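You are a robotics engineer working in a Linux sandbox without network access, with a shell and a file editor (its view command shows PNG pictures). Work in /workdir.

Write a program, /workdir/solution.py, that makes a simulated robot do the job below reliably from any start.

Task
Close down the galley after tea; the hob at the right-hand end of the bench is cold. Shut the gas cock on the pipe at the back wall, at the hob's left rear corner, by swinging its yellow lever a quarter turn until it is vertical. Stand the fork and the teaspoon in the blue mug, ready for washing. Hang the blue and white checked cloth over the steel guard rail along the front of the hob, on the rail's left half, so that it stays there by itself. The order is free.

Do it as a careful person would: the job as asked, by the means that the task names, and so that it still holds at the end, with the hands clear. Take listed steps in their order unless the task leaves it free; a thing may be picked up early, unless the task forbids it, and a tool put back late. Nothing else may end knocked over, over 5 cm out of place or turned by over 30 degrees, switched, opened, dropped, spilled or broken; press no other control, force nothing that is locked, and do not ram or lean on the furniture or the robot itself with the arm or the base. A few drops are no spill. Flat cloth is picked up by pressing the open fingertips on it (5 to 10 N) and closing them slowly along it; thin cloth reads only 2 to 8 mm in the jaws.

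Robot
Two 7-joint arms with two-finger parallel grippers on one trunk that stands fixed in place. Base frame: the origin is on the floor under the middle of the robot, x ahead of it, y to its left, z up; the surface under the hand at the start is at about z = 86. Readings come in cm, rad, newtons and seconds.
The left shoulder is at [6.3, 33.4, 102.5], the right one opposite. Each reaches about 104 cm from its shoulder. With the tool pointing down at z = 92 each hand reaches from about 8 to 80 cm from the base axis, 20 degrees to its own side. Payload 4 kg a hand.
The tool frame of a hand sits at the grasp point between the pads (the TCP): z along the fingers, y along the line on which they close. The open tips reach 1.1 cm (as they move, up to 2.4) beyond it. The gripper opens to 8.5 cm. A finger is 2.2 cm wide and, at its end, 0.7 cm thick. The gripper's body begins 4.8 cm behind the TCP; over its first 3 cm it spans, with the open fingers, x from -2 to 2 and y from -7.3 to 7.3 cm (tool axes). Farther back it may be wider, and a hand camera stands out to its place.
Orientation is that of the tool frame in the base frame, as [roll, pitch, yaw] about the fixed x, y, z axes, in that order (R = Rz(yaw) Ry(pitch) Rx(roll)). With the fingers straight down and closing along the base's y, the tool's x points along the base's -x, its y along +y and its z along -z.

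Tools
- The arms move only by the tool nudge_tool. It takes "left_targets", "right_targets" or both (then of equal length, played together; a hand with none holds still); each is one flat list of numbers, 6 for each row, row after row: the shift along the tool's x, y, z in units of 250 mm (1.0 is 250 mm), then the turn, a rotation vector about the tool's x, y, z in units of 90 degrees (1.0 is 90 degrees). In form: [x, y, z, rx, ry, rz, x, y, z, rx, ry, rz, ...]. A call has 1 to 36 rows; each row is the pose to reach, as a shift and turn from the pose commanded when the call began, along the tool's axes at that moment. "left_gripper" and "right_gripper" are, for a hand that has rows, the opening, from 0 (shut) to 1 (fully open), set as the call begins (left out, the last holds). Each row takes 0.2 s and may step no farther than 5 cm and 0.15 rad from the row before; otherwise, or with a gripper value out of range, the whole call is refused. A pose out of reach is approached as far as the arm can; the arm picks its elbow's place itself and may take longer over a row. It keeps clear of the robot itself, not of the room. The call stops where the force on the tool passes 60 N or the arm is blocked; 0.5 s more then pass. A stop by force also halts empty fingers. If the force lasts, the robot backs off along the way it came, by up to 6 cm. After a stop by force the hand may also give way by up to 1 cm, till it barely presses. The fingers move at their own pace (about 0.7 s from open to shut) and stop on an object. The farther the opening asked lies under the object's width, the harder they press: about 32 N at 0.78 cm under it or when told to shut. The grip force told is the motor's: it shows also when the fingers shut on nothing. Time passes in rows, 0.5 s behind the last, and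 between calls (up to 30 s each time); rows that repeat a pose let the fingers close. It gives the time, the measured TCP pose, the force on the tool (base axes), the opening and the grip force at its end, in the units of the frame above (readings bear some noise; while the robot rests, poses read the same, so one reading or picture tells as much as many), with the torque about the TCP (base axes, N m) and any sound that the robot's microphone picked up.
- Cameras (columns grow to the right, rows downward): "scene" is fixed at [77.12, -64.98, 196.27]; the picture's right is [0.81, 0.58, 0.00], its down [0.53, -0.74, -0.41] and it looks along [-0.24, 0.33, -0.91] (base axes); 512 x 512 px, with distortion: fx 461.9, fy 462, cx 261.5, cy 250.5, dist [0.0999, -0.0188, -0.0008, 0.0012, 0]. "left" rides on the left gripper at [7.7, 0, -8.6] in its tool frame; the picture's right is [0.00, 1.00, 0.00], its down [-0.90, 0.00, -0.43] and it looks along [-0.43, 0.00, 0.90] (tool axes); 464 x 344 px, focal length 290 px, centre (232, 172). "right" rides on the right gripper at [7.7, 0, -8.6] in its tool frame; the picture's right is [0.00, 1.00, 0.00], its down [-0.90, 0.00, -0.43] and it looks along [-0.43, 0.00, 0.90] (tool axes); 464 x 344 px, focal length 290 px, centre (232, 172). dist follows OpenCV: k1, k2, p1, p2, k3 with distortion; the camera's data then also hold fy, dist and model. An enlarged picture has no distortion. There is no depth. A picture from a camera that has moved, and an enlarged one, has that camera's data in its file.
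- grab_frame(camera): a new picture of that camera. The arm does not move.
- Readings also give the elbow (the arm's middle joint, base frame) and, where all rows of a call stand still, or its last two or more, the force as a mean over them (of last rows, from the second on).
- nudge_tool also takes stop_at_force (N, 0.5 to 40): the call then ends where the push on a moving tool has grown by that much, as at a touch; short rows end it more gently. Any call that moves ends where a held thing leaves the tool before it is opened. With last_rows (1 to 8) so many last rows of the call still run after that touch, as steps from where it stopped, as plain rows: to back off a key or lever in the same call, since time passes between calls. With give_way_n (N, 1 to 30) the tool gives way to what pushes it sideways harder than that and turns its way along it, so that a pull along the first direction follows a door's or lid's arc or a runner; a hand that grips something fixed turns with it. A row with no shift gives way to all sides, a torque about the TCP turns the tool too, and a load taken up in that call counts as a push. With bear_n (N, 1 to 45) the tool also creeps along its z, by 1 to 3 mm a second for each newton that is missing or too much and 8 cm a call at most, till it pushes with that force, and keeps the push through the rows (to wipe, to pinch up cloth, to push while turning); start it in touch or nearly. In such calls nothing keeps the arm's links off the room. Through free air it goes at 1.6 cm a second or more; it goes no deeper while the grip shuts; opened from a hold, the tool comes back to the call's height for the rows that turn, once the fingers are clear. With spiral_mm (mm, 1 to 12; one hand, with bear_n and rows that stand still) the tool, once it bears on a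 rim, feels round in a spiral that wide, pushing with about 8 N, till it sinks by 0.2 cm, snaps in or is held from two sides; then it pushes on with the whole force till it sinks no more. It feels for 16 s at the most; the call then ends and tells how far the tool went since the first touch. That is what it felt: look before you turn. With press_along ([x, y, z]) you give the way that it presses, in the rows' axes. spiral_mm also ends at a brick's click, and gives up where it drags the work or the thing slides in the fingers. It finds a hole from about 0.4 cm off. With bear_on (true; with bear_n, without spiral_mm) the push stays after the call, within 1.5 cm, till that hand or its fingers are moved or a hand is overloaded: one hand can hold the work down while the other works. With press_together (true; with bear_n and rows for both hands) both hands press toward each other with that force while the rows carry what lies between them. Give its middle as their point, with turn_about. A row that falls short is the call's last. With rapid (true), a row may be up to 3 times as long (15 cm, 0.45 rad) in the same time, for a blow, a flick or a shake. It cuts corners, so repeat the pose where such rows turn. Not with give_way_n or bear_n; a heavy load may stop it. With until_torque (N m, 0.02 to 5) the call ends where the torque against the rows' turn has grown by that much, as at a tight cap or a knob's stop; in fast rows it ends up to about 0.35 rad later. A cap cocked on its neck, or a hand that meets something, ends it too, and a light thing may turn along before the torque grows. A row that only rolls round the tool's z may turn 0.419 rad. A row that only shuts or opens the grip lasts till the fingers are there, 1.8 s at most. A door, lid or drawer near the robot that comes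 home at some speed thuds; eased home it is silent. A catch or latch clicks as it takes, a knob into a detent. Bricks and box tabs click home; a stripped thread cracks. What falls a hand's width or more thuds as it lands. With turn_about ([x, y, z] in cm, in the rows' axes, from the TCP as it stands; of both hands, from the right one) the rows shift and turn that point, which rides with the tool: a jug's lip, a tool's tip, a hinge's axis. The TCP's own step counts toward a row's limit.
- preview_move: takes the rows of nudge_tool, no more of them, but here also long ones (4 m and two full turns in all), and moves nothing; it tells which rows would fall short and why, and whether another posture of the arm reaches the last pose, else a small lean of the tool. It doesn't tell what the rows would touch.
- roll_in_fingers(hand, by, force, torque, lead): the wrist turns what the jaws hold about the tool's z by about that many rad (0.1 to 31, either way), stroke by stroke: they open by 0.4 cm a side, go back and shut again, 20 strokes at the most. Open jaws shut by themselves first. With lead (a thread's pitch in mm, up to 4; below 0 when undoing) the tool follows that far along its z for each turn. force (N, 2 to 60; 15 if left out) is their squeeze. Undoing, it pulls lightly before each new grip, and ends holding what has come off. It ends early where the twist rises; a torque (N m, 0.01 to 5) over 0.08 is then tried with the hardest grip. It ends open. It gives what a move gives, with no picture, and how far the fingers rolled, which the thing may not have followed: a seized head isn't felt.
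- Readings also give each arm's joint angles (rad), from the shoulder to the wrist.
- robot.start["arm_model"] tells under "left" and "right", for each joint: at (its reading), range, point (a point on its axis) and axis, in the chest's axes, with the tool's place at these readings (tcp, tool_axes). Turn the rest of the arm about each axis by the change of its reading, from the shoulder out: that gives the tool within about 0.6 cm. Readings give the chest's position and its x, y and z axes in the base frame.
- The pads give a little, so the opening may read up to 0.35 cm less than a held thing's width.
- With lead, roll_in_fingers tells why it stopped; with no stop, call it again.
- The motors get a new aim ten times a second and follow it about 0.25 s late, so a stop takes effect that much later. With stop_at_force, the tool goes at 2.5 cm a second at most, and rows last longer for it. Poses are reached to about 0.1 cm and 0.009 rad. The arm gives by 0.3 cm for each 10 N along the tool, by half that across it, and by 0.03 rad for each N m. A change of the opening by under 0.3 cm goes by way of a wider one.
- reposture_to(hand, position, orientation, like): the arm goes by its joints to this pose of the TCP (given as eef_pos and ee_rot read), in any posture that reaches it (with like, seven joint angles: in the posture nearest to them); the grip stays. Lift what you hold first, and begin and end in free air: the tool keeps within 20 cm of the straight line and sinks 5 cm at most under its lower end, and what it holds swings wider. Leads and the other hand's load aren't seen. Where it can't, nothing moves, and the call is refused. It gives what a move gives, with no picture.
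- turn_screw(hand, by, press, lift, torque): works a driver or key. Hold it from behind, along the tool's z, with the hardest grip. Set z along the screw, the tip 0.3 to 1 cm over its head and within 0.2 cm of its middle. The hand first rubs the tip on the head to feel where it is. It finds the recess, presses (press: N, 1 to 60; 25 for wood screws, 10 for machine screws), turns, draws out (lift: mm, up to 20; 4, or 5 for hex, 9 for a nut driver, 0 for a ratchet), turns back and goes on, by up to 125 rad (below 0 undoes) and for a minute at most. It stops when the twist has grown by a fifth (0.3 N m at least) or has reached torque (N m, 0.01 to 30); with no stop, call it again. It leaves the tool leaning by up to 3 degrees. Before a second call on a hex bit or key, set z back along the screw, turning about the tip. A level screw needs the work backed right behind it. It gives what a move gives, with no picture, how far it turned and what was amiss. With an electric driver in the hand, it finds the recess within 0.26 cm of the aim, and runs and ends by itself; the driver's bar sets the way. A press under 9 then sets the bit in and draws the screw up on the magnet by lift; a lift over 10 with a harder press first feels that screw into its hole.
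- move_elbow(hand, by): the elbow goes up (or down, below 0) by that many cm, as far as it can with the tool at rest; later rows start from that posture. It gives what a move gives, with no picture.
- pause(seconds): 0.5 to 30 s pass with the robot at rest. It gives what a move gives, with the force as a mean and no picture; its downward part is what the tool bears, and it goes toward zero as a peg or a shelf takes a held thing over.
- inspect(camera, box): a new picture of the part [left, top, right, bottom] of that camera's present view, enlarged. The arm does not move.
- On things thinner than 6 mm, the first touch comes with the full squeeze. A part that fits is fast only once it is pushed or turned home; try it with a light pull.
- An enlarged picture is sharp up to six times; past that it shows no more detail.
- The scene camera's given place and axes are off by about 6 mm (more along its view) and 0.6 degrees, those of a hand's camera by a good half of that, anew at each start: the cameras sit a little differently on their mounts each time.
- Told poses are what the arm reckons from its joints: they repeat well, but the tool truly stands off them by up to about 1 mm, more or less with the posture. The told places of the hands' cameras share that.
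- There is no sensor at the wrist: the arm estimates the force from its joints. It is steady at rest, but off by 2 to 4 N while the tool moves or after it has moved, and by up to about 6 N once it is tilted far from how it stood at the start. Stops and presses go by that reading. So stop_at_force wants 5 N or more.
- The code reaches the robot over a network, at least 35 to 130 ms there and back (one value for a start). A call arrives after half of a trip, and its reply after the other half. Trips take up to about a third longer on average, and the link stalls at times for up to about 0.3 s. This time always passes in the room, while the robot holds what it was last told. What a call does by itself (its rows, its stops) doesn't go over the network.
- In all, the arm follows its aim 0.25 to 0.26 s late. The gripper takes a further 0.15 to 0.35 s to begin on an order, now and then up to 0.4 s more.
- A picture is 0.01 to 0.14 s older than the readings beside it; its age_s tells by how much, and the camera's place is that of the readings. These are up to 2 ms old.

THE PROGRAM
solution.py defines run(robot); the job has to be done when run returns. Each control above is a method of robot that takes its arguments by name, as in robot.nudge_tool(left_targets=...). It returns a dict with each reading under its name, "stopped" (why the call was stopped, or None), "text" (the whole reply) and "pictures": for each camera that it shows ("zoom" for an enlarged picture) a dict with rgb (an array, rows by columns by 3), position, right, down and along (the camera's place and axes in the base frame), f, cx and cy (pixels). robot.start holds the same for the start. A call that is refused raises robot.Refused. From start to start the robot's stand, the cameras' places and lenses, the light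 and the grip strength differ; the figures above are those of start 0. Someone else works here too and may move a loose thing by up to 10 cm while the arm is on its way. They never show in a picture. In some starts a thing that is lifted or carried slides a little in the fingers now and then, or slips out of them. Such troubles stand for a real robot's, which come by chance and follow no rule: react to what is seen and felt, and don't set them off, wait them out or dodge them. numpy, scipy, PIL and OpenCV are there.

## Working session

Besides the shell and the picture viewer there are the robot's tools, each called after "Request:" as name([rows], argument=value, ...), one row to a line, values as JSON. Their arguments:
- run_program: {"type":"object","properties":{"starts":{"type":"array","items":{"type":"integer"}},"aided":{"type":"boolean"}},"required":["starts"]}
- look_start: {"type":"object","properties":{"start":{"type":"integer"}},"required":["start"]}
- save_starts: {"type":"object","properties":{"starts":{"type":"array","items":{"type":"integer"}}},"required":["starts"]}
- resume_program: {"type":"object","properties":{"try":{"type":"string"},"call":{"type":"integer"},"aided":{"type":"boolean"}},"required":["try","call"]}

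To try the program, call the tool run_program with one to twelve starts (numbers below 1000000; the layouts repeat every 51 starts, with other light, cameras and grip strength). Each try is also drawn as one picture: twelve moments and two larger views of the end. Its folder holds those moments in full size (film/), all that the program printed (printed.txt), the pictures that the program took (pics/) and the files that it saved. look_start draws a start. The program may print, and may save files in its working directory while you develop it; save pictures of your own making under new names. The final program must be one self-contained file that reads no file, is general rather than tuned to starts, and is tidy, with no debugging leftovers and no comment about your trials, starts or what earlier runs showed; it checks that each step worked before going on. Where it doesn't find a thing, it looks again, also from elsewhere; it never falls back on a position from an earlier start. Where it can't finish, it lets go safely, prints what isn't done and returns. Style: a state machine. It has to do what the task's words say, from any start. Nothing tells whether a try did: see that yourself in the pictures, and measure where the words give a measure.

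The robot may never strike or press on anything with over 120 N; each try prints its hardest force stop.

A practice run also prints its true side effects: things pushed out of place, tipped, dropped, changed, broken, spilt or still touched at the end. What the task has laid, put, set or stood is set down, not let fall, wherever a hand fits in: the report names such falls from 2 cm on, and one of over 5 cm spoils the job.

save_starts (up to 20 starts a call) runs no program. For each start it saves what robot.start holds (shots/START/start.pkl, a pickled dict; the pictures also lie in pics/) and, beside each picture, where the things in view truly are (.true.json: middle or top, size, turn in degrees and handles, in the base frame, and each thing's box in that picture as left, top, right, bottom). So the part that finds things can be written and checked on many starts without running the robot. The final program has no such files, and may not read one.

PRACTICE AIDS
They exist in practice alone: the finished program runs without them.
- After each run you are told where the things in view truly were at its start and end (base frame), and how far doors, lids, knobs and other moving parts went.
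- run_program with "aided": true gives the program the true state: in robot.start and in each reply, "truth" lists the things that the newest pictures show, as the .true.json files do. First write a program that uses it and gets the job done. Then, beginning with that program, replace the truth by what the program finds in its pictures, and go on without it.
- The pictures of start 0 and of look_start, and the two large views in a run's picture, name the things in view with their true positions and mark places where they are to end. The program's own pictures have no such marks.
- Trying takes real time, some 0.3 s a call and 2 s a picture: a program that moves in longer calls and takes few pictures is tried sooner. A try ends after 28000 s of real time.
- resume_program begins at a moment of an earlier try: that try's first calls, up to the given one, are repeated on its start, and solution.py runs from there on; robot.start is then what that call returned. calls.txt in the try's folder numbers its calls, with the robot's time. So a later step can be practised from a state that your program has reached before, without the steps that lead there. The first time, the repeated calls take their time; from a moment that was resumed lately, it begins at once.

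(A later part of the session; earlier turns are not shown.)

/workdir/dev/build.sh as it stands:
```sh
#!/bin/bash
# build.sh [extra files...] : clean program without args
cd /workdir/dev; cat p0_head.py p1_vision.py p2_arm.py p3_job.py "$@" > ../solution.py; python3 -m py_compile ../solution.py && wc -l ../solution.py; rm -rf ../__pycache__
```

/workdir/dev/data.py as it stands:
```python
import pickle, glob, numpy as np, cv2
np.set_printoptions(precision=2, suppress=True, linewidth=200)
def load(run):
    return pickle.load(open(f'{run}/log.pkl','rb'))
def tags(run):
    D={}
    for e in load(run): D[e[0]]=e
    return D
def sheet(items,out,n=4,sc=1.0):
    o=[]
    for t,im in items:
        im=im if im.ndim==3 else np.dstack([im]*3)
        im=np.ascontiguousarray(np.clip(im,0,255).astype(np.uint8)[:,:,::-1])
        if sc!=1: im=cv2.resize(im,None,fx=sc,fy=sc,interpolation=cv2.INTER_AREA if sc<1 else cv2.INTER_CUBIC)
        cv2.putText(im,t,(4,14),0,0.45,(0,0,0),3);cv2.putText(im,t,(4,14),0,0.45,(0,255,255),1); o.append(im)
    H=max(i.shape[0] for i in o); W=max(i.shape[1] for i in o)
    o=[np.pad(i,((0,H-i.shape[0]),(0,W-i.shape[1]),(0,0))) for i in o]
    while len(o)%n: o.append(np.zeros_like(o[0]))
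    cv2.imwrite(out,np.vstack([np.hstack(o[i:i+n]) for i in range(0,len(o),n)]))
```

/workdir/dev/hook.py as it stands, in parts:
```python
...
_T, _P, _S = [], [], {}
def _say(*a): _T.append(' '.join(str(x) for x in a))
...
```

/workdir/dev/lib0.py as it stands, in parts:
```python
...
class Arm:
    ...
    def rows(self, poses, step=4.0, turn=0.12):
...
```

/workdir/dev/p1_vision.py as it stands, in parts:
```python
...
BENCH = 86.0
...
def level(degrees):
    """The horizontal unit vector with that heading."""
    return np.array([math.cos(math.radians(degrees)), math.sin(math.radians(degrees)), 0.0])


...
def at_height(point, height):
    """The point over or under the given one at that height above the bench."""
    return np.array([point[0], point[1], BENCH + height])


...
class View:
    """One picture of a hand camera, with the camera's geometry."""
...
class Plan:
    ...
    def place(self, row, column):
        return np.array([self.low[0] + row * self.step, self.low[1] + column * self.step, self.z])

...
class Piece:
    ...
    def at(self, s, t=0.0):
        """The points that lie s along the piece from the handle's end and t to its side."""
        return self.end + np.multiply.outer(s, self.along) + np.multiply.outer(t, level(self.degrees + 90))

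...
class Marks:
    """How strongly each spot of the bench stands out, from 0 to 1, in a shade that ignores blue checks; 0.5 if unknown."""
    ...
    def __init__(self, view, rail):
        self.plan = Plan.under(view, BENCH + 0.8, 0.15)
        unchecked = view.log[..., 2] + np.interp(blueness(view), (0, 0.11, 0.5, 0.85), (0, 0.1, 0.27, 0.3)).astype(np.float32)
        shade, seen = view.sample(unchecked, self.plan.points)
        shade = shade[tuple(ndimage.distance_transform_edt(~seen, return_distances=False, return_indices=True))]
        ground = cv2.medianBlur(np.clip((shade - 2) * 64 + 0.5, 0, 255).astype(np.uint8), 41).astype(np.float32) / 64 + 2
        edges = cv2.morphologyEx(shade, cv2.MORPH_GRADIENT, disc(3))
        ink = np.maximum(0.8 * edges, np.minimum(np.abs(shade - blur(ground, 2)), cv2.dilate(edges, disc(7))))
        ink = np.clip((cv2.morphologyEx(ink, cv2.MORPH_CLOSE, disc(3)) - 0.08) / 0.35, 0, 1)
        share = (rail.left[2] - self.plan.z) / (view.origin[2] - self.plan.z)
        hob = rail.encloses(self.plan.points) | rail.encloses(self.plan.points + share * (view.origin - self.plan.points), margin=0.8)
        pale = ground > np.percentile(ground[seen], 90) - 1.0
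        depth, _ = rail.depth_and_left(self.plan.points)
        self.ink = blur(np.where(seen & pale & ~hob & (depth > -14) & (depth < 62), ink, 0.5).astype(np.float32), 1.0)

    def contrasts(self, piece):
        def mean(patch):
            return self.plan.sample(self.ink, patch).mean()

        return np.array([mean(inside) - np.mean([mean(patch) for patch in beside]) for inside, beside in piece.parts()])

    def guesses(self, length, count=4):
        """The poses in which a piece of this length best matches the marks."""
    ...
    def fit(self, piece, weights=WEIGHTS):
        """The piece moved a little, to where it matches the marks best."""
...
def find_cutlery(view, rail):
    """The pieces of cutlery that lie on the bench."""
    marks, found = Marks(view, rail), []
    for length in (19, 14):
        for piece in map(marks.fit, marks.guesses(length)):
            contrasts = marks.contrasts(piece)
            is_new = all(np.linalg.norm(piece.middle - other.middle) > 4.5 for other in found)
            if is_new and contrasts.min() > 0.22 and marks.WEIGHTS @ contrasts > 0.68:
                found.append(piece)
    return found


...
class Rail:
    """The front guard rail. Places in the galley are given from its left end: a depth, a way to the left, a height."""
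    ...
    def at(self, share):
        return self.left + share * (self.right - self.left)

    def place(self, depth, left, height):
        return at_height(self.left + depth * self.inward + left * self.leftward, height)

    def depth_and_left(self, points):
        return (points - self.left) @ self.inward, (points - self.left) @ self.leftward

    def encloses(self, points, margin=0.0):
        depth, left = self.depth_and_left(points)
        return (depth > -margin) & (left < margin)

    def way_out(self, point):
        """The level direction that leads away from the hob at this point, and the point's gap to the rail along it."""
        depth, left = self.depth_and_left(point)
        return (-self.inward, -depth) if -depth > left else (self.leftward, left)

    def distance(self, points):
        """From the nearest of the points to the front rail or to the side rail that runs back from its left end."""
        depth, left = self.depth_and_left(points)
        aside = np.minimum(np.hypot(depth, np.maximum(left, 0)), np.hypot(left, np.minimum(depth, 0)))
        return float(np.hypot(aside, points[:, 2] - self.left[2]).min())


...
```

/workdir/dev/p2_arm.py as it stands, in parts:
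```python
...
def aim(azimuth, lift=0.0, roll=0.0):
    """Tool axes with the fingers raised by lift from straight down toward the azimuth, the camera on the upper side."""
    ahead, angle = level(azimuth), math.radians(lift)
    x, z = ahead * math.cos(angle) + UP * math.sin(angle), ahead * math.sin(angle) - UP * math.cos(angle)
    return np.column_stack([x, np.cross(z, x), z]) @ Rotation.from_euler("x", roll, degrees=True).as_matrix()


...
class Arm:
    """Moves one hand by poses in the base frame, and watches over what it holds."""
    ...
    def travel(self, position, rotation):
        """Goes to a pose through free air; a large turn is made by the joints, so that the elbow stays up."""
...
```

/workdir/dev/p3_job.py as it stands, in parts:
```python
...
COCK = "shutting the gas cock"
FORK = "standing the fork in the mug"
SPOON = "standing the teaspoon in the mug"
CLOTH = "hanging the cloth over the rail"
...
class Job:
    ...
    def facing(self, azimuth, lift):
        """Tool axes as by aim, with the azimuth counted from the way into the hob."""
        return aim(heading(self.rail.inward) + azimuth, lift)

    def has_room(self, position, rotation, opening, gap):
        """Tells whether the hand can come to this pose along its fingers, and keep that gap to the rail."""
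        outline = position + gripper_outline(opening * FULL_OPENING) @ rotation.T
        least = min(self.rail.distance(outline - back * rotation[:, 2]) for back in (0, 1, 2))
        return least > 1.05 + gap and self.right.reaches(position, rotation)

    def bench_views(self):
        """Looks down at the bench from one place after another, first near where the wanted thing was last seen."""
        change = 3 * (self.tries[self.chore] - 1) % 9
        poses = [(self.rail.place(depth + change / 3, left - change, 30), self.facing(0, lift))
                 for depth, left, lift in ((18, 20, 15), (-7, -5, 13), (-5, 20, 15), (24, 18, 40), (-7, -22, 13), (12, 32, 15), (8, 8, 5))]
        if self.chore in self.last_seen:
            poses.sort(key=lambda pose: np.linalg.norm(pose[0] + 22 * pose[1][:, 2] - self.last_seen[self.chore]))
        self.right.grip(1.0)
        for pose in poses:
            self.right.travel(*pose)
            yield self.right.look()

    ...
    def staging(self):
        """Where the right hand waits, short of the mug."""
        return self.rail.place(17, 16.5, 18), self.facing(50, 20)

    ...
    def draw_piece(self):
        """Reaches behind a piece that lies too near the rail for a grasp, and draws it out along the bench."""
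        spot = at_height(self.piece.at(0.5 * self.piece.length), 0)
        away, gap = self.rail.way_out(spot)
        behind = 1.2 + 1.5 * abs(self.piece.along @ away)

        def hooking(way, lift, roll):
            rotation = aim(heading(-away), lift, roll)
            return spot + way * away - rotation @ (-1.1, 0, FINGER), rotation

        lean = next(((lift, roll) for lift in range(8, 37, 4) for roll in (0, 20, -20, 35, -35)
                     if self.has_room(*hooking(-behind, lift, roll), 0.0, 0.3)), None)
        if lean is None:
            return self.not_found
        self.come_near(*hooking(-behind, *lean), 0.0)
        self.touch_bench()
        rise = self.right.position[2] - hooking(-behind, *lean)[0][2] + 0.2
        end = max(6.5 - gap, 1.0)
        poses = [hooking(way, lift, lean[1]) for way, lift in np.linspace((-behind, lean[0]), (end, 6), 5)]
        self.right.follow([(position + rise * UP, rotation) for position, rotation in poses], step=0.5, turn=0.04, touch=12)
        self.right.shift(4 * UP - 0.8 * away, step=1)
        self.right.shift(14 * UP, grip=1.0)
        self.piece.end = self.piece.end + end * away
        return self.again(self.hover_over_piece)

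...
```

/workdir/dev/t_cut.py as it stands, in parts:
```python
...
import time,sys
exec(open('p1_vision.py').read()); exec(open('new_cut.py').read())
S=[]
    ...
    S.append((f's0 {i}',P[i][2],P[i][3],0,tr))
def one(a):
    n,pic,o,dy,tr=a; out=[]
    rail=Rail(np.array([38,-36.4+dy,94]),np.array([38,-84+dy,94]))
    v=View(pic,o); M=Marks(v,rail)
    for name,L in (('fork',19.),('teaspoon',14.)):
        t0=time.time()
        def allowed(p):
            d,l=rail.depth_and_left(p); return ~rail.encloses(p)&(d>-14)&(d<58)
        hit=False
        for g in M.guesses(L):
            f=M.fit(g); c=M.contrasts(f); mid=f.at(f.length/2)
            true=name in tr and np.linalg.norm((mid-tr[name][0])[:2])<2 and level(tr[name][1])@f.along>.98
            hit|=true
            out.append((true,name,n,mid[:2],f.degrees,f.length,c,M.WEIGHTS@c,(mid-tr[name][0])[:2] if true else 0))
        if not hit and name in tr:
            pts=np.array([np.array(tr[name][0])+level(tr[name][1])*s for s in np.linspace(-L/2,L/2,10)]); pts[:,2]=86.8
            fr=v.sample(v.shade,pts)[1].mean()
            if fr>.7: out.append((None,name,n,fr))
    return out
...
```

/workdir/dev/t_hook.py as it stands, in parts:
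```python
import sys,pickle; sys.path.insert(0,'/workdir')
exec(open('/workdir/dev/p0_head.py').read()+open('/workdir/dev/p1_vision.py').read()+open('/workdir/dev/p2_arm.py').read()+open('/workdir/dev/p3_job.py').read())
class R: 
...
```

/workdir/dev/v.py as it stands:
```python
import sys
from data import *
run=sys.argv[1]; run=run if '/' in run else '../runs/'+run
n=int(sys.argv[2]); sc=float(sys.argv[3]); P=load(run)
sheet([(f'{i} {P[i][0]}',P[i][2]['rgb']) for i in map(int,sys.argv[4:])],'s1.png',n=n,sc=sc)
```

View /workdir/dev/s1.png

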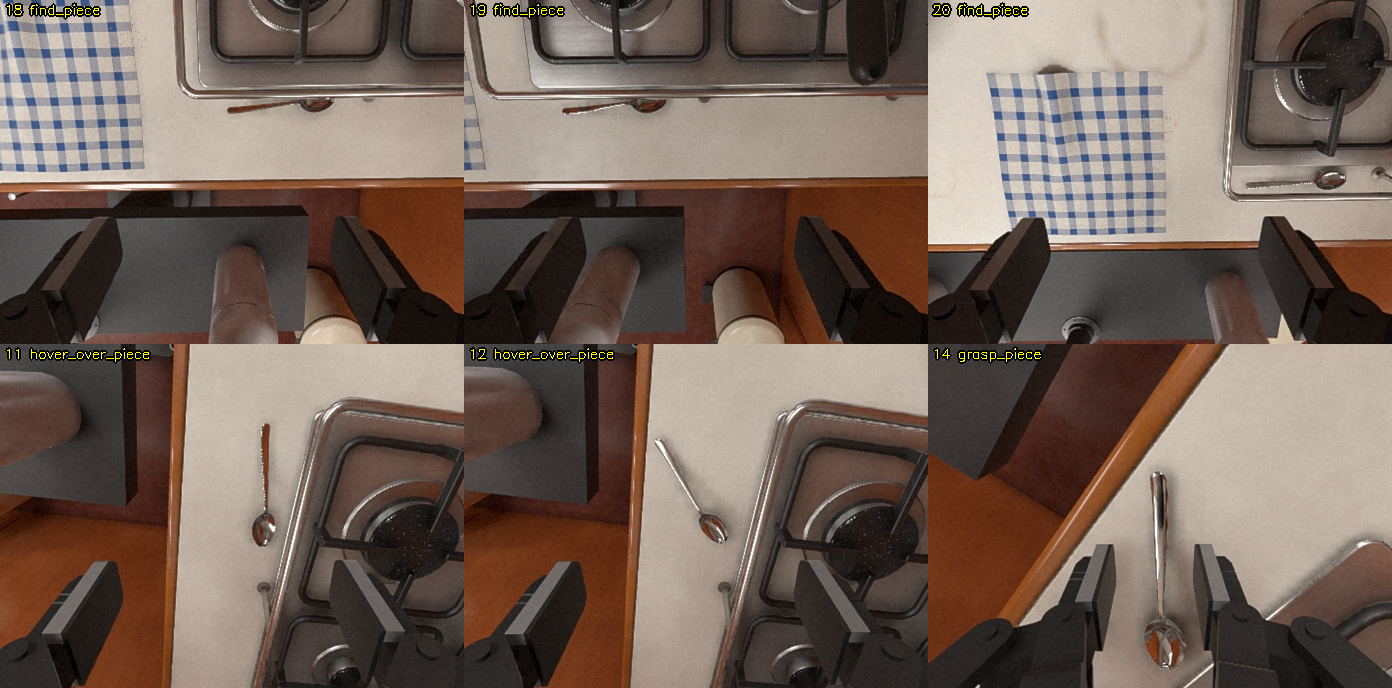

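```bash
cd /workdir; python3 - <<'EOF'
p='dev/p1_vision.py'; s=open(p).read()
s=s.replace('''        hob = rail.encloses(self.plan.points) | rail.encloses(self.plan.points + share * (view.origin - self.plan.points), margin=0.8)
''','''        hob = rail.encloses(self.plan.points, 0.6) | (rail.distances(self.plan.points + share * (view.origin - self.plan.points)) < 0.9)
''')
s=s.replace('''    def encloses(self, points, margin=0.0):
        depth, left = self.depth_and_left(points)
        return (depth > -margin) & (left < margin)
''','''    def encloses(self, points, margin=0.0):
        depth, left = self.depth_and_left(points)
        return (depth > margin) & (left < -margin)
''')
s=s.replace('''    def distance(self, points):
        """From the nearest of the points to the front rail or to the side rail that runs back from its left end."""''','''    def distances(self, points):
        """From each point to the front rail or to the side rail that runs back from its left end."""''')
s=s.replace('''        return float(np.hypot(aside, points[:, 2] - self.left[2]).min())''','''        return np.hypot(aside, points[..., 2] - self.left[2])''')
open(p,'w').write(s)
p='dev/p3_job.py'; s=open(p).read()
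s=s.replace("least = min(self.rail.distance(outline - back * rotation[:, 2]) for back in (0, 1, 2))","least = min(self.rail.distances(outline - back * rotation[:, 2]).min() for back in (0, 1, 2))")
s=s.replace('''        poses = [(self.rail.place(depth + change / 3, left - change, 30), self.facing(0, lift))
                 for depth, left, lift in ((18, 20, 15), (-7, -5, 13), (-5, 20, 15), (24, 18, 40), (-7, -22, 13), (12, 32, 15), (8, 8, 5))]
''','''        places = ((18, 20, 0, 15), (-9, -4, 90, 20), (-5, 20, 0, 15), (24, 18, 0, 40), (-9, -24, 90, 20), (12, 32, 0, 15), (8, 8, 0, 5))
        poses = [(self.rail.place(depth + change / 3, left - change, 30), self.facing(azimuth, lift)) for depth, left, azimuth, lift in places]
''')
s=s.replace("self.piece.at(0.5 * self.piece.length), 0)","self.piece.at(0.6 * self.piece.length), 0)").replace("end = max(6.5 - gap, 1.0)","end = max(5.7 - gap, 1.0)")
open(p,'w').write(s)
s=open('dev/t_cut.py').read()
s=s.replace("; exec(open('new_cut.py').read())","")
s=s.replace("def one(a):","""for r,dy,cases in (('015_start19',10,(([2,3],[34.2,-35.4],-88),([10,11],[35.5,-36.4],-83),(range(18,32),[36.7,-38.1],-86))),('015_start20',5,(([2,3],[34,-40.6],-89),([10,11],[35.5,-43.7],-82),(range(18,32),[36.6,-44.7],-85)))):
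    P=load('../runs/'+r)
    for ii,c,yaw in cases:
        for i in ii: S.append((f'{r[-2:]} {i}',P[i][2],P[i][3],dy,{'teaspoon':(c+[86],yaw),'fork':([63,-20+dy,86],-90)}))
def one(a):""")
open('dev/t_cut.py','w').write(s)
EOF
cd dev; time python3 t_cut.py
```

```text
missed []
TRUE worst of 87
teas 20 25 [ 36.24 -44.47] 275 len 13.8 [ 0.91  0.72  0.69  0.59  0.53  0.97 -0.03  0.22] 0.59 [-0.36  0.23]
teas 20 28 [ 36.26 -43.85] 276 len 13.0 [ 0.88  0.73  0.73  0.61  0.02  0.48 -0.    0.5 ] 0.53 [-0.34  0.85]
teas 19 18 [ 36.88 -37.71] 273 len 13.8 [ 0.9   0.73  0.71  0.5   0.5   0.91 -0.    0.4 ] 0.60 [0.18 0.39]
teas 19 19 [ 36.9  -37.44] 274 len 13.6 [ 0.9   0.72  0.66  0.28  0.49  0.91 -0.    0.34] 0.55 [0.2  0.66]
teas 19 25 [ 36.81 -37.64] 273 len 13.7 [ 0.91  0.73  0.62  0.33  0.44  0.87 -0.    0.28] 0.54 [0.11 0.46]
teas 19 26 [ 36.87 -37.36] 273 len 13.4 [ 0.9   0.72  0.59  0.18  0.44  0.89 -0.    0.23] 0.50 [0.17 0.74]
teas _start1 R4 [ 30.74 -35.1 ] 273 len 13.9 [0.5  0.   0.17 0.74 0.97 0.71 0.5  0.73] 0.53 [-0.26 -0.1 ]
teas _start7 R4 [ 31.29 -35.36] 274 len 14.0 [0.5  0.   0.1  0.79 0.97 0.72 0.53 0.73] 0.53 [ 0.29 -0.36]
teas s0 33 [ 31.78 -36.29] 290 len 14.0 [0.9  0.77 0.03 0.   0.2  0.01 0.23 0.86] 0.41 [0.18 0.41]
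teas 20 18 [ 36.25 -44.49] 275 len 13.9 [0.89 0.71 0.7  0.56 0.56 0.95 0.01 0.3 ] 0.60 [-0.35  0.21]
teas 20 26 [ 36.3  -44.32] 275 len 13.5 [0.89 0.72 0.64 0.43 0.55 0.98 0.04 0.38] 0.59 [-0.3   0.38]
teas 20 20 [ 36.21 -44.61] 272 len 14.2 [0.74 0.66 0.6  0.36 0.35 0.11 0.73 0.69] 0.55 [-0.39  0.09]
teas 20 19 [ 36.26 -44.32] 275 len 13.6 [0.89 0.79 0.62 0.4  0.61 0.94 0.14 0.53] 0.63 [-0.34  0.38]
teas s0 32 [ 31.7  -36.82] 291 len 13.5 [0.15 0.76 0.89 0.53 0.75 0.99 0.89 0.59] 0.66 [ 0.1  -0.12]
FALSE best
fork 20 3 [ 33.79 -40.81] 272 len 14.4 [0.84 0.97 0.97 0.86 0.99 0.99 0.95 0.8 ] 0.92 0
fork 19 3 [ 33.76 -35.13] 273 len 14.5 [0.86 0.97 0.95 0.78 0.99 0.99 0.95 0.77] 0.90 0
teas start12 V2 [ 63.17 -22.55] 267 len 14.1 [0.37 0.92 1.   0.53 0.91 0.84 0.83 0.72] 0.76 0
teas 19 29 [ 63.52 -12.  ] 267 len 15.0 [0.38 0.89 0.99 0.45 0.96 0.88 0.89 0.71] 0.75 0
teas 20 29 [ 62.93 -16.03] 267 len 13.3 [0.38 0.93 0.98 0.94 0.83 0.76 0.77 0.35] 0.74 0
teas 20 29 [ 62.88 -12.73] 270 len 15.2 [0.91 0.98 0.99 0.97 0.77 0.78 0.73 0.33] 0.81 0
teas 20 31 [ 62.78 -12.82] 270 len 15.0 [0.48 0.98 0.99 0.97 0.76 0.78 0.74 0.32] 0.75 0
teas s0 15 [ 62.83 -21.31] 267 len 13.3 [0.3  0.91 0.99 0.93 0.95 0.7  0.91 0.32] 0.75 0
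teas 19 22 [ 63.56 -12.36] 267 len 14.5 [0.3  0.92 0.99 0.49 0.93 0.82 0.84 0.75] 0.74 0
teas _start7 V2 [ 63.44 -10.44] 266 len 13.6 [0.42 0.93 0.89 0.94 0.86 0.73 0.92 0.3 ] 0.74 0
fork [ 0.06  0.14 19.36] [0.24 0.2  0.24] [-0.25 -0.55 18.98] [ 0.47  0.39 19.93]
teaspoon [ 0.04 -0.03 13.67] [0.25 0.42 0.46] [-0.43 -1.57 11.16] [ 0.65  0.48 14.08]
real	1m0.350s
user	1m55.842s
sys	0m1.270s
```

```bash
cd /workdir; sed -i 's/for x, off in .*/for x, off in (((36.5, 0), (35, -2.5), (34.5, 2.5), (37.3, 0)) if self.dy else ((35, 2.5), (36, -3), (35.2, 0), (36.8, 0))):/' dev/sc1.py; dev/build.sh hook.py sc_base.py sc1.py
```

```text
1371 ../solution.py
```

Request:
run_program(starts=[22,21], aided=true)

```text
start 22: the program ran to its end; ended at 385 s after 176 calls; force stops 0; side effects: none; picture: runs/016_start22/film.png
truly, at the start (base frame, cm): gas cock middle [94.4, -34.8, 105.0], turned to 90.0 degrees (shut 0.0, open 90.0); fork middle [63.0, -10.0, 87.1], turned -90.0 degrees; mug blue top [84.0, -14.0, 86.4], turned -90.0 degrees; teaspoon middle [31.0, -35.0, 86.7], turned -90.0 degrees; dish cloth middle [40.0, -7.9, 86.2], its own corners [[28.4, 4.1, 86.3], [28.2, -19.6, 86.1], [51.9, -19.3, 86.1], [51.9, 3.0, 86.1]], 97% lying open; cereal bowl middle [62.0, 13.5, 89.4], turned -90.0 degrees; kitchen scale tare button middle [54.4, 31.5, 87.9], slid to -0.0 (shut 0.0, open 0.2)
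truly, at the end (base frame, cm): gas cock middle [94.4, -34.8, 105.0], turned to 90.0 degrees (shut 0.0, open 90.0); fork middle [63.0, -10.0, 87.1], turned -90.0 degrees; mug blue top [84.0, -14.0, 86.4], turned -90.0 degrees; teaspoon middle [29.0, -36.4, 86.7], turned -112.0 degrees; dish cloth middle [40.0, -7.9, 86.2], its own corners [[28.4, 4.1, 86.3], [28.2, -19.6, 86.1], [51.9, -19.3, 86.1], [51.9, 3.0, 86.1]], 97% lying open; kitchen scale tare button middle [54.4, 31.5, 87.9], slid to -0.0 (shut 0.0, open 0.2); cereal bowl middle [62.0, 13.5, 89.4], turned -90.0 degrees; kitchen scale middle [63.0, 37.0, 86.9], turned -90.0 degrees; enamel mug middle [84.0, -15.5, 90.0], turned -90.0 degrees; galley light switch middle [96.4, -14.7, 122.8], turned to 0.0 degrees (shut 0.0, open 40.0); water pump switch middle [96.4, -5.3, 121.2], turned to 40.0 degrees (shut 0.0, open 40.0); flask cup middle [94.0, 17.0, 109.2], turned -90.0 degrees; funnel middle [81.5, 17.0, 92.2], turned -90.0 degrees; spray bottle trigger middle [91.7, 9.4, 108.5], turned to -0.0 degrees (shut 0.0, open 20.0); measuring jug middle [43.0, 48.5, 93.2], turned -90.0 degrees; plastic cup middle [80.0, 48.5, 91.0], turned -90.0 degrees
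truly, parts that move: gas cock turns from 0 (shut) to 90 (open) degrees: 90 at the start, 90 to 90 on the way, 90 at the end; kitchen scale tare button slides from 0 (shut) to 2 (open) mm: -0 at the start, -0 to -0 on the way, -0 at the end; spray bottle trigger turns from 0 (shut) to 20 (open) degrees: -0 at the start, -0 to -0 on the way, -0 at the end; water pump switch turns from 0 (shut) to 40 (open) degrees: 40 at the start, 40 to 40 on the way, 40 at the end; galley light switch turns from 0 (shut) to 40 (open) degrees: 0 at the start, 0 to 0 on the way, 0 at the end

start 21: the program ran to its end; ended at 401 s after 189 calls; force stops 0; side effects: none; picture: runs/016_start21/film.png
truly, at the start (base frame, cm): gas cock middle [94.4, -44.8, 105.0], turned to 90.0 degrees (shut 0.0, open 90.0); fork middle [63.0, -20.0, 87.1], turned -90.0 degrees; mug blue top [84.0, -24.0, 86.4], turned -90.0 degrees; teaspoon middle [31.0, -45.0, 86.7], turned -90.0 degrees; dish cloth middle [40.0, -17.9, 86.2], its own corners [[28.4, -5.9, 86.3], [28.2, -29.6, 86.1], [51.9, -29.3, 86.1], [51.9, -7.0, 86.1]], 97% lying open; cereal bowl middle [62.0, 3.5, 89.4], turned -90.0 degrees; kitchen scale tare button middle [54.4, 21.5, 87.9], slid to -0.0 (shut 0.0, open 0.2)
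truly, at the end (base frame, cm): gas cock middle [94.4, -44.8, 105.0], turned to 90.0 degrees (shut 0.0, open 90.0); fork middle [63.0, -20.0, 87.1], turned -90.0 degrees; teaspoon middle [32.2, -49.6, 86.7], turned -73.0 degrees; dish cloth middle [40.0, -17.9, 86.2], its own corners [[28.4, -5.9, 86.3], [28.2, -29.6, 86.1], [51.9, -29.3, 86.1], [51.9, -7.0, 86.1]], 97% lying open; kitchen scale tare button middle [54.4, 21.5, 87.9], slid to -0.0 (shut 0.0, open 0.2); cereal bowl middle [62.0, 3.5, 89.4], turned -90.0 degrees; kitchen scale middle [63.0, 27.0, 86.9], turned -90.0 degrees; lid middle [94.0, 16.5, 107.0], turned -90.0 degrees; flask cup middle [94.0, 7.0, 109.2], turned -90.0 degrees; funnel middle [81.5, 7.0, 92.2], turned -90.0 degrees; spray bottle trigger middle [91.7, -0.6, 108.5], turned to -0.0 degrees (shut 0.0, open 20.0); measuring jug middle [43.0, 38.5, 93.2], turned -90.0 degrees; plastic cup middle [80.0, 38.5, 91.0], turned -90.0 degrees; water bottle middle [94.0, 16.5, 96.6], turned -90.0 degrees; vacuum flask middle [94.0, 7.0, 98.6], turned -90.0 degrees; milk pan middle [52.5, -73.2, 95.7], turned 180.0 degrees
truly, parts that move: gas cock turns from 0 (shut) to 90 (open) degrees: 90 at the start, 90 to 90 on the way, 90 at the end; kitchen scale tare button slides from 0 (shut) to 2 (open) mm: -0 at the start, -0 to -0 on the way, -0 at the end; spray bottle trigger turns from 0 (shut) to 20 (open) degrees: -0 at the start, -0 to -0 on the way, -0 at the end
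```

```bash
cd /workdir; for r in runs/016_*; do echo == $r; grep -v "nudge\|repos\|STATE choose\|pic\|retrace" $r/log.txt | sed 's/np.float64//g; s/array//g; s/standing the teaspoon in the mug//' | head -60; done
```

```text
== runs/016_start21
SETUP ([33.8, -45.5, 86.7], -120.0, 13)
STATE find_piece t 34.1 call 11 
     find_cutlery [(([ 37.28, -39.59]), 241, (13.7))] 1.0s
STATE hover_over_piece t 49.8 call 15 
     find_cutlery [(([ 37.31, -39.36]), 242, (13.8))] 1.1s
STATE draw_piece t 52.7 call 17 
STATE hover_over_piece t 71.0 call 24 
     find_cutlery [(([ 35.49, -38.56]), 247, (13.8))] 1.1s
STATE draw_piece t 74.5 call 26 
STATE hover_over_piece t 93.0 call 33 
     find_cutlery [(([ 32.81, -37.68]), 259, (13.9))] 1.2s
     find_cutlery [(([ 32.73, -37.7 ]), 259, (13.8))] 1.2s
STATE grasp_piece t 98.8 call 37 
STATE carry_piece t 112.0 call 45 
RESULT aim_piece tries 3 open 0.25
SETUP ([34.8, -49.2, 86.7], -58.0, 13)
STATE find_piece t 147.3 call 65 
     find_cutlery [(([ 31.16, -43.44]), 304, (13.4))] 1.4s
STATE hover_over_piece t 157.4 call 69 
     find_cutlery [(([ 31.08, -43.22]), 303, (13.8))] 1.4s
STATE draw_piece t 161.2 call 71 
STATE hover_over_piece t 181.9 call 78 
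     find_cutlery [(([ 27.71, -45.32]), 308, (13.6))] 1.2s
     find_cutlery [(([ 27.73, -45.41]), 308, (13.5))] 1.2s
STATE grasp_piece t 190.5 call 82 
STATE carry_piece t 203.9 call 90 
RESULT aim_piece tries 2 open 0.28
SETUP ([35.4, -46.7, 86.7], -83.0, 13)
STATE find_piece t 239.6 call 110 
     find_cutlery [(([ 34.6 , -39.98]), 278, (13.7))] 1.3s
STATE hover_over_piece t 249.6 call 114 
     find_cutlery [(([ 34.52, -39.74]), 278, (13.9))] 1.3s
STATE draw_piece t 252.5 call 116 
STATE hover_over_piece t 271.7 call 123 
     find_cutlery [(([ 30.09, -40.35]), 285, (13.9))] 1.3s
STATE grasp_piece t 277.0 call 125 
STATE carry_piece t 290.6 call 133 
RESULT aim_piece tries 2 open 0.28
SETUP ([37.0, -50.2, 86.7], -85.0, 13)
STATE find_piece t 326.7 call 153 
     find_cutlery [(([ 36.36, -43.36]), 277, (13.6))] 1.1s
STATE hover_over_piece t 336.6 call 157 
     find_cutlery [(([ 36.29, -43.11]), 276, (13.9))] 1.2s
STATE draw_piece t 339.3 call 159 
STATE hover_over_piece t 359.4 call 166 
     find_cutlery [(([ 28.79, -44.65]), 296, (14.2))] 1.2s
     find_cutlery [(([ 28.71, -44.58]), 296, (14.3))] 1.3s
STATE grasp_piece t 367.2 call 170 
STATE carry_piece t 380.9 call 178 
RESULT aim_piece tries 2 open 0.84
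== runs/016_start22
SETUP ([36.5, -35.7, 86.7], -90.0, 13)
STATE find_piece t 37.6 call 11 
     find_cutlery [(([ 36.23, -28.57]), 272, (13.7))] 1.1s
STATE hover_over_piece t 54.5 call 15 
     find_cutlery [(([ 36.22, -28.48]), 272, (14.0))] 1.1s
STATE draw_piece t 57.4 call 17 
STATE hover_over_piece t 77.3 call 25 
     find_cutlery [(([ 33.82, -28.63]), 258, (13.9))] 1.2s
     find_cutlery [(([ 33.9 , -28.66]), 258, (13.9))] 1.1s
STATE draw_piece t 82.6 call 29 
STATE hover_over_piece t 102.4 call 36 
     find_cutlery [(([ 30.69, -28.3 ]), 271, (13.8))] 1.2s
     find_cutlery [(([ 30.64, -28.31]), 271, (13.9))] 1.1s
STATE grasp_piece t 108.8 call 40 
STATE carry_piece t 122.5 call 48 
RESULT aim_piece tries 3 open 0.24
SETUP ([34.0, -38.0, 86.7], -63.0, 13)
STATE find_piece t 157.7 call 68 
     find_cutlery [(([ 30.53, -31.41]), 299, (14.3))] 1.4s
STATE hover_over_piece t 168.9 call 72 
     find_cutlery [(([ 30.47, -31.47]), 299, (14.4))] 1.4s
STATE grasp_piece t 172.3 call 74 
STATE recover t 180.7 call 78 
STATE find_piece t 184.0 call 80 
     find_cutlery [(([ 30.14, -34.71]), 300, (13.8))] 1.1s
STATE hover_over_piece t 188.8 call 84 
     find_cutlery [(([ 30.14, -34.79]), 300, (13.9))] 1.3s
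STATE grasp_piece t 191.8 call 86 
STATE carry_piece t 205.7 call 94 
RESULT aim_piece tries 2 open 0.29
SETUP ([32.0, -38.2, 86.7], -137.0, 13)
STATE find_piece t 242.7 call 114 
     find_cutlery [(([ 36.9 , -33.02]), 225, (15.1))] 1.4s
STATE hover_over_piece t 253.9 call 118 
     find_cutlery [] 1.3s
STATE draw_piece t 260.6 call 120 
STATE hover_over_piece t 279.4 call 127 
     find_cutlery [(([ 34.82, -31.38]), 233, (13.7))] 1.3s
STATE draw_piece t 282.1 call 129 
STATE hover_over_piece t 300.3 call 136 
     find_cutlery [] 1.2s
STATE grasp_piece t 303.3 call 138 
STATE recover t 311.6 call 142 
STATE find_piece t 314.8 call 144 
     find_cutlery [] 1.2s
     find_cutlery [] 1.3s
     find_cutlery [] 1.3s
     find_cutlery [] 1.3s
     find_cutlery [(([63.48, -0.2 ]), 270, (19.3))] 1.1s
     find_cutlery [(([63.49, -0.1 ]), 270, (19.7))] 1.2s
     find_cutlery [(([63.35, -0.21]), 270, (19.3))] 1.2s
STATE not_found t 347.1 call 160 
STATE find_piece t 347.1 call 160 
     find_cutlery [] 1.1s
     find_cutlery [] 1.1s
     find_cutlery [] 1.3s
     find_cutlery [] 1.2s
     find_cutlery [(([63.42, -0.18]), 270, (19.4))] 1.1s
     find_cutlery [(([63.37, -0.06]), 270, (19.5))] 1.2s
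     find_cutlery [(([63.45, -0.35]), 269, (19.1))] 1.3s
```

```bash
cd /workdir; awk '/t 172.3/,/t 184.0/' runs/016_start22/log.txt; awk '/t 242.7/,/t 347.1/' runs/016_start22/log.txt | grep "pic\|STATE" | tr '\n' ' ' | cut -c1-700; cd dev; python3 v.py 016_start22 4 0.8 12 13 14 15 21 22 23 24 25 26 27 28
```

```text
STATE grasp_piece t 172.3 call 74 
   nudge r [30.59, -35.71, 99.28] o 8.52 F [-0.8, -0.9, 0.7] el 144.0  
   nudge r [30.57, -35.67, 99.29] o 3.36 F [-1.1, -0.9, 0.3] el 144.01  
   nudge r [31.42, -35.2, 92.31] o 3.36 F [0.3, 1.0, 1.3] el 144.59 {'stop_at_force': 10} 
  pic 14 right
     retrace_handle None 0.2s
STATE recover t 180.7 call 78 
   nudge r [30.92, -35.51, 97.31] o 3.36 F [-0.3, -1.0, 0.7] el 144.21  
   nudge r [30.82, -35.51, 109.99] o 3.36 F [-0.8, 0.2, -1.2] el 143.29  
STATE choose t 184.0 call 80 
STATE choose t 242.7 call 114  STATE find_piece t 242.7 call 114 standing the teaspoon in the mug   pic 21 right STATE hover_over_piece t 253.9 call 118    pic 22 right STATE draw_piece t 260.6 call 120  STATE hover_over_piece t 279.4 call 127    pic 23 right STATE draw_piece t 282.1 call 129  STATE hover_over_piece t 300.3 call 136    pic 24 right STATE grasp_piece t 303.3 call 138    pic 25 right STATE recover t 311.6 call 142  STATE choose t 314.8 call 144  STATE find_piece t 314.8 call 144 standing the teaspoon in the mug   pic 26 right   pic 27 right   pic 28 right   pic 29 right   pic 30 right   pic 31 right   pic 32 right STATE not_found t 347.1 call 160  
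```

View /workdir/dev/s1.png

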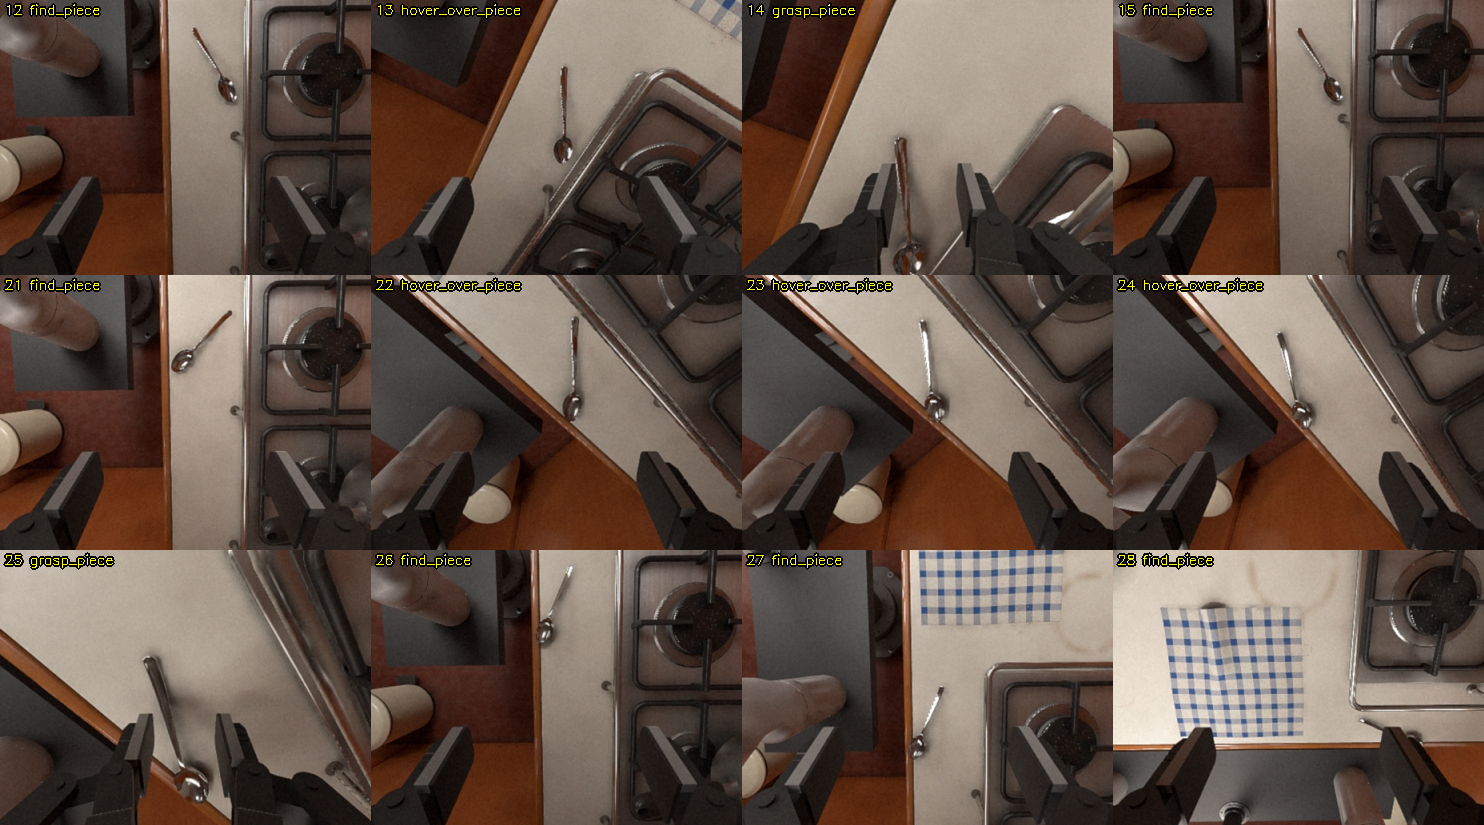

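```bash
cd /workdir/dev; python3 - <<'EOF'
s=open('t_cut.py').read()
a=s.index('def one(a):')
s=s[:a]+'''P=load('../runs/016_start22')
for ii,c,yaw in (([21,22],[32,-38.2],-137),([24]+list(range(26,40)),[29,-36.4],-112),([2,3],[36.5,-35.7],-90)):
    for i in ii:
        if i<len(P): S.append((f'22 {i}',P[i][2],P[i][3],10,{'teaspoon':(c+[86],yaw),'fork':([63,-10,86],-90)}))
def one(a):
    n,pic,o,dy,tr=a; out=[]
    rail=Rail(np.array([38,-36.4+dy,94]),np.array([38,-84+dy,94]))
    v=View(pic,o); M=Marks(v,rail)
    for L in (19.,14.):
        for g in M.guesses(L):
            f=M.fit(g); c=M.contrasts(f); mid=f.middle; kind='none'
            for name,LL in (('fork',19.5),('teaspoon',14)):
                if name in tr and np.linalg.norm((mid-tr[name][0])[:2])<6:
                    good=np.linalg.norm((f.end-(np.array(tr[name][0])-LL/2*level(tr[name][1])))[:2])<1.5 and level(tr[name][1])@f.along>.98 and (f.length>16.7)==(LL>16)
                    kind=name+('+' if good else '-')
            out.append((n,L,kind,mid[:2],f.degrees,f.length,c,M.WEIGHTS@c))
    return out
from multiprocessing import Pool
cv2.setNumThreads(1)
with Pool(2) as p: O=sum(p.map(one,S),[])
pickle.dump(O,open('/tmp/O.pkl','wb'))
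'''
open('t_cut.py','w').write(s)
EOF
python3 t_cut.py; cat > t_cut2.py <<'EOF'
from data import *
O=pickle.load(open('/tmp/O.pkl','rb'))
f=lambda o:print(o[0],o[1],o[2],o[3],'%.0f len %.1f'%(o[4],o[5]),o[6],'%.2f'%o[7])
m=lambda o:min(o[6][:3].min()-.1,o[6][3:].mean()+.1,o[7]-.15)
print('true worst'); [f(o) for o in sorted([o for o in O if o[2][-1]=='+' and o[6].min()<.25],key=m)[-26:]]
print('none best'); [f(o) for o in sorted([o for o in O if o[2]=='none'],key=m)[-8:]]
print('spoon wrong'); [f(o) for o in sorted([o for o in O if o[2]=='teaspoon-'],key=m)[-10:]]
print('fork wrong'); [f(o) for o in sorted([o for o in O if o[2]=='fork-' and o[5]>16],key=m)[-5:]]
EOF
python3 t_cut2.py
```

```text
true worst
_start7 R4 14.0 teaspoon+ [ 31.29 -35.36] 274 len 14.0 [0.5  0.   0.1  0.79 0.97 0.72 0.53 0.73] 0.53
s0 33 14.0 teaspoon+ [ 31.78 -36.29] 290 len 14.0 [0.9  0.77 0.03 0.   0.2  0.01 0.23 0.86] 0.41
s0 32 14.0 teaspoon+ [ 31.7  -36.82] 291 len 13.5 [0.15 0.76 0.89 0.53 0.75 0.99 0.89 0.59] 0.66
s0 44 14.0 teaspoon+ [ 31.68 -36.35] 290 len 13.8 [0.91 0.39 0.24 0.32 0.87 0.49 0.9  0.91] 0.62
19 26 14.0 teaspoon+ [ 36.87 -37.36] 273 len 13.4 [ 0.9   0.72  0.59  0.18  0.44  0.89 -0.    0.23] 0.50
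22 22 14.0 teaspoon+ [ 32.01 -38.15] 225 len 14.1 [0.47 0.87 0.93 0.84 0.69 0.97 0.89 0.22] 0.71
20 28 14.0 teaspoon+ [ 36.26 -43.85] 276 len 13.0 [ 0.88  0.73  0.73  0.61  0.02  0.48 -0.    0.5 ] 0.53
22 35 14.0 teaspoon+ [ 29.89 -35.03] 244 len 11.3 [0.75 0.86 0.98 0.71 0.   0.49 0.36 0.  ] 0.53
19 25 14.0 teaspoon+ [ 36.81 -37.64] 273 len 13.7 [ 0.91  0.73  0.62  0.33  0.44  0.87 -0.    0.28] 0.54
20 20 14.0 teaspoon+ [ 36.21 -44.61] 272 len 14.2 [0.74 0.66 0.6  0.36 0.35 0.11 0.73 0.69] 0.55
19 19 14.0 teaspoon+ [ 36.9  -37.44] 274 len 13.6 [ 0.9   0.72  0.66  0.28  0.49  0.91 -0.    0.34] 0.55
20 21 14.0 teaspoon+ [ 36.22 -42.43] 279 len 10.4 [0.87 0.73 0.73 0.74 0.04 0.49 0.2  0.44] 0.56
s0 34 14.0 teaspoon+ [ 31.81 -37.07] 293 len 13.2 [0.57 0.86 0.6  0.58 0.37 0.62 0.95 0.24] 0.57
22 27 19.0 teaspoon+ [ 28.42 -37.31] 247 len 16.5 [0.91 0.95 0.83 0.41 0.34 0.43 0.7  0.  ] 0.57
20 26 14.0 teaspoon+ [ 36.3  -44.32] 275 len 13.5 [0.89 0.72 0.64 0.43 0.55 0.98 0.04 0.38] 0.59
22 24 19.0 teaspoon+ [ 28.71 -37.07] 246 len 16.1 [0.9  0.94 0.78 0.33 0.48 0.32 0.84 0.11] 0.59
20 25 14.0 teaspoon+ [ 36.24 -44.47] 275 len 13.8 [ 0.91  0.72  0.69  0.59  0.53  0.97 -0.03  0.22] 0.59
19 18 14.0 teaspoon+ [ 36.88 -37.71] 273 len 13.8 [ 0.9   0.73  0.71  0.5   0.5   0.91 -0.    0.4 ] 0.60
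20 18 14.0 teaspoon+ [ 36.25 -44.49] 275 len 13.9 [0.89 0.71 0.7  0.56 0.56 0.95 0.01 0.3 ] 0.60
20 19 14.0 teaspoon+ [ 36.26 -44.32] 275 len 13.6 [0.89 0.79 0.62 0.4  0.61 0.94 0.14 0.53] 0.63
22 29 14.0 teaspoon+ [ 29.39 -36.03] 246 len 13.7 [0.86 0.96 0.96 0.71 0.06 0.49 0.4  0.47] 0.64
22 33 14.0 teaspoon+ [ 28.59 -36.68] 246 len 13.7 [0.87 0.88 0.81 0.47 0.52 0.73 0.77 0.19] 0.64
22 36 14.0 teaspoon+ [ 29.63 -35.53] 246 len 12.7 [0.83 0.97 0.97 0.85 0.43 0.6  0.65 0.  ] 0.67
22 24 14.0 teaspoon+ [ 29.33 -35.93] 246 len 13.3 [0.91 0.97 0.9  0.54 0.61 0.76 0.83 0.14] 0.70
22 34 14.0 teaspoon+ [ 29.14 -35.77] 247 len 13.0 [0.9  0.93 0.9  0.75 0.58 0.72 0.82 0.16] 0.71
22 27 14.0 teaspoon+ [ 29.14 -35.83] 248 len 13.1 [0.92 0.95 0.9  0.75 0.57 0.74 0.73 0.2 ] 0.72
none best
s0 47 14.0 none [69.72  1.3 ] 50 len 11.7 [0.57 0.87 0.9  0.91 0.3  0.18 0.78 0.03] 0.58
_start3 V2 14.0 none [68.9  2.3] 47 len 12.3 [ 0.69  0.88  0.89  0.94  0.28 -0.03  0.78  0.02] 0.58
20 24 14.0 none [93.93  7.63] 315 len 12.5 [0.76 0.86 0.84 0.35 0.39 0.49 0.65 0.32] 0.58
19 31 14.0 none [94.74 13.44] 319 len 11.6 [0.84 0.9  0.84 0.41 0.33 0.35 0.77 0.3 ] 0.60
22 39 14.0 none [94.72 13.22] 319 len 11.5 [0.83 0.88 0.86 0.32 0.35 0.47 0.77 0.36] 0.60
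22 32 14.0 none [94.68 13.21] 319 len 11.4 [0.81 0.86 0.82 0.48 0.3  0.36 0.79 0.42] 0.61
19 24 14.0 none [94.71 13.3 ] 320 len 11.5 [0.83 0.91 0.9  0.45 0.29 0.43 0.77 0.41] 0.63
_start9 V2 14.0 none [69.46  1.75] 244 len 10.7 [0.7  0.8  0.78 0.88 0.42 0.67 0.25 0.43] 0.64
spoon wrong
s0 52 14.0 teaspoon- [ 32.14 -37.53] 292 len 11.2 [0.38 0.94 0.91 0.55 0.76 0.98 0.9  0.55] 0.72
s0 53 14.0 teaspoon- [ 30.78 -35.36] 115 len 12.4 [0.89 0.73 0.52 0.27 0.22 0.39 0.22 0.06] 0.43
20 18 19.0 teaspoon- [ 36.48 -46.16] 92 len 17.6 [0.59 0.4  0.63 0.61 0.46 0.09 0.71 0.5 ] 0.51
22 24 19.0 teaspoon- [ 26.77 -32.78] 101 len 18.4 [0.89 0.58 0.4  0.45 0.4  0.82 0.22 0.4 ] 0.52
_start7 R2 14.0 teaspoon- [ 26.9  -35.78] 99 len 12.3 [0.44 0.56 0.64 0.59 0.65 0.68 0.5  0.38] 0.55
s0 46 14.0 teaspoon- [ 30.82 -35.35] 279 len 11.0 [0.75 0.96 0.84 0.67 0.18 0.28 0.36 0.  ] 0.53
s0 28 14.0 teaspoon- [ 26.44 -36.35] 98 len 14.2 [0.49 0.6  0.61 0.46 0.71 0.83 0.47 0.48] 0.57
22 26 14.0 teaspoon- [ 26.34 -34.65] 278 len 14.7 [0.86 0.72 0.71 0.62 0.6  0.16 0.92 0.52] 0.65
22 33 14.0 teaspoon- [ 26.59 -36.51] 282 len 12.5 [0.9  0.71 0.73 0.43 0.66 0.16 0.82 0.77] 0.67
_start9 R4 14.0 teaspoon- [ 31.24 -46.57] 270 len 12.4 [0.78 0.98 0.93 0.58 0.81 0.96 0.85 0.75] 0.82
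fork wrong
22 30 19.0 fork- [ 58.19 -11.36] 312 len 19.6 [ 0.89  0.35  0.   -0.07  0.69  0.71  0.94  0.5 ] 0.46
19 23 19.0 fork- [ 58.28 -12.05] 311 len 19.8 [ 0.85  0.28  0.   -0.11  0.75  0.66  0.95  0.65] 0.46
_start5 V2 19.0 fork- [ 57.99 -17.17] 312 len 19.0 [ 0.67  0.21  0.01 -0.07  0.76  0.69  0.99  0.77] 0.46
19 23 14.0 fork- [63.44 -8.13] 271 len 16.1 [ 0.92  1.    0.99  0.96  0.84  0.77  0.76 -0.01] 0.78
22 38 14.0 fork- [63.4  -8.19] 270 len 16.1 [ 0.92  1.    0.98  0.95  0.94  0.84  0.79 -0.  ] 0.80
```

```bash
cd /workdir; python3 - <<'EOF'
p='dev/p1_vision.py'; s=open(p).read()
s=s.replace("if is_new and contrasts.min() > 0.22 and marks.WEIGHTS @ contrasts > 0.68:","if is_new and contrasts[:-1].min() > 0.22 and contrasts[-1] > 0.1 and marks.WEIGHTS @ contrasts > 0.66:")
open(p,'w').write(s)
p='dev/p3_job.py'; s=open(p).read()
s=s.replace('''        spot = at_height(self.piece.at(0.6 * self.piece.length), 0)
        away, gap = self.rail.way_out(spot)
        behind = 1.2 + 1.5 * abs(self.piece.along @ away)
''','''        away, _ = self.rail.way_out(self.piece.at(self.stub))
        slant = self.piece.along @ away
        spot = at_height(self.piece.at(np.clip(0.55 - 0.8 * slant, 0.25, 0.6) * self.piece.length), 0)
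        behind, end = 1.2 + 1.5 * abs(slant), max(5.7 - self.rail.way_out(spot)[1], 1.0)
''')
s=s.replace('''        end = max(5.7 - gap, 1.0)
''','')
open(p,'w').write(s)
EOF
cat > dev/sc2.py <<'EOF'
# drop the held thing once at a chosen moment, without telling the job
_send0 = Arm._send
def _send1(self, rows, grip=None, **o):
    job = _S['job']
    if self.side == 'right' and self.holding and _S['drops'] and _S['drops'][0][0] == job.chore:
        chore, test = _S['drops'][0]
        for k, (p, r) in enumerate(rows):
            if test(job, p):
                _S['drops'].pop(0)
                if k: _send0(self, rows[:k], grip, **o)
                _say('INJECT DROP at', self.position); self.holding = False
                _send0(self, [(self.position, self.rotation)] * 2, 0.3); _send0(self, [(self.position, self.rotation)] * 3, 0.0)
                self.holding = True; rows = rows[k:]; break
    return _send0(self, rows, grip, **o)
Arm._send = _send1
_S['drops'] = []
def _dl(job, p): return job.rail.depth_and_left(p)
EOF
cat > dev/sc2a.py <<'EOF'
def _FIRST(self):
    self.left.travel(np.array([45, 28, BENCH + 32]), aim(0, 20))
    self.done = {COCK, FORK, CLOTH}
    if self.dy == 0: _S['drops'] = [(SPOON, lambda j, p: p[2] > BENCH + 11)]
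    else: _S['drops'] = [(SPOON, lambda j, p: _dl(j, p)[0] > 8)]
    self.right.travel(*self.staging()); self.last_seen[SPOON] = self.rail.place(-7, -8, 0)
    return self.choose
EOF
dev/build.sh hook.py sc_base.py sc2.py sc2a.py
cat > dev/lg.sh <<'EOF'
#!/bin/bash
# lg.sh run-prefix : short log
for r in /workdir/runs/$1*; do echo "== $r"; grep -v "^   nudge.* $\|^   repos.* $\|STATE choose\|^  pic" $r/log.txt | sed 's/np.float64//g; s/array//g; s/standing the //; s/ in the mug//; s/ [0-9.]*s$//; s/  */ /g' | cut -c1-${2:-150}; done
EOF
chmod +x dev/lg.sh
```

```text
1368 ../solution.py
```

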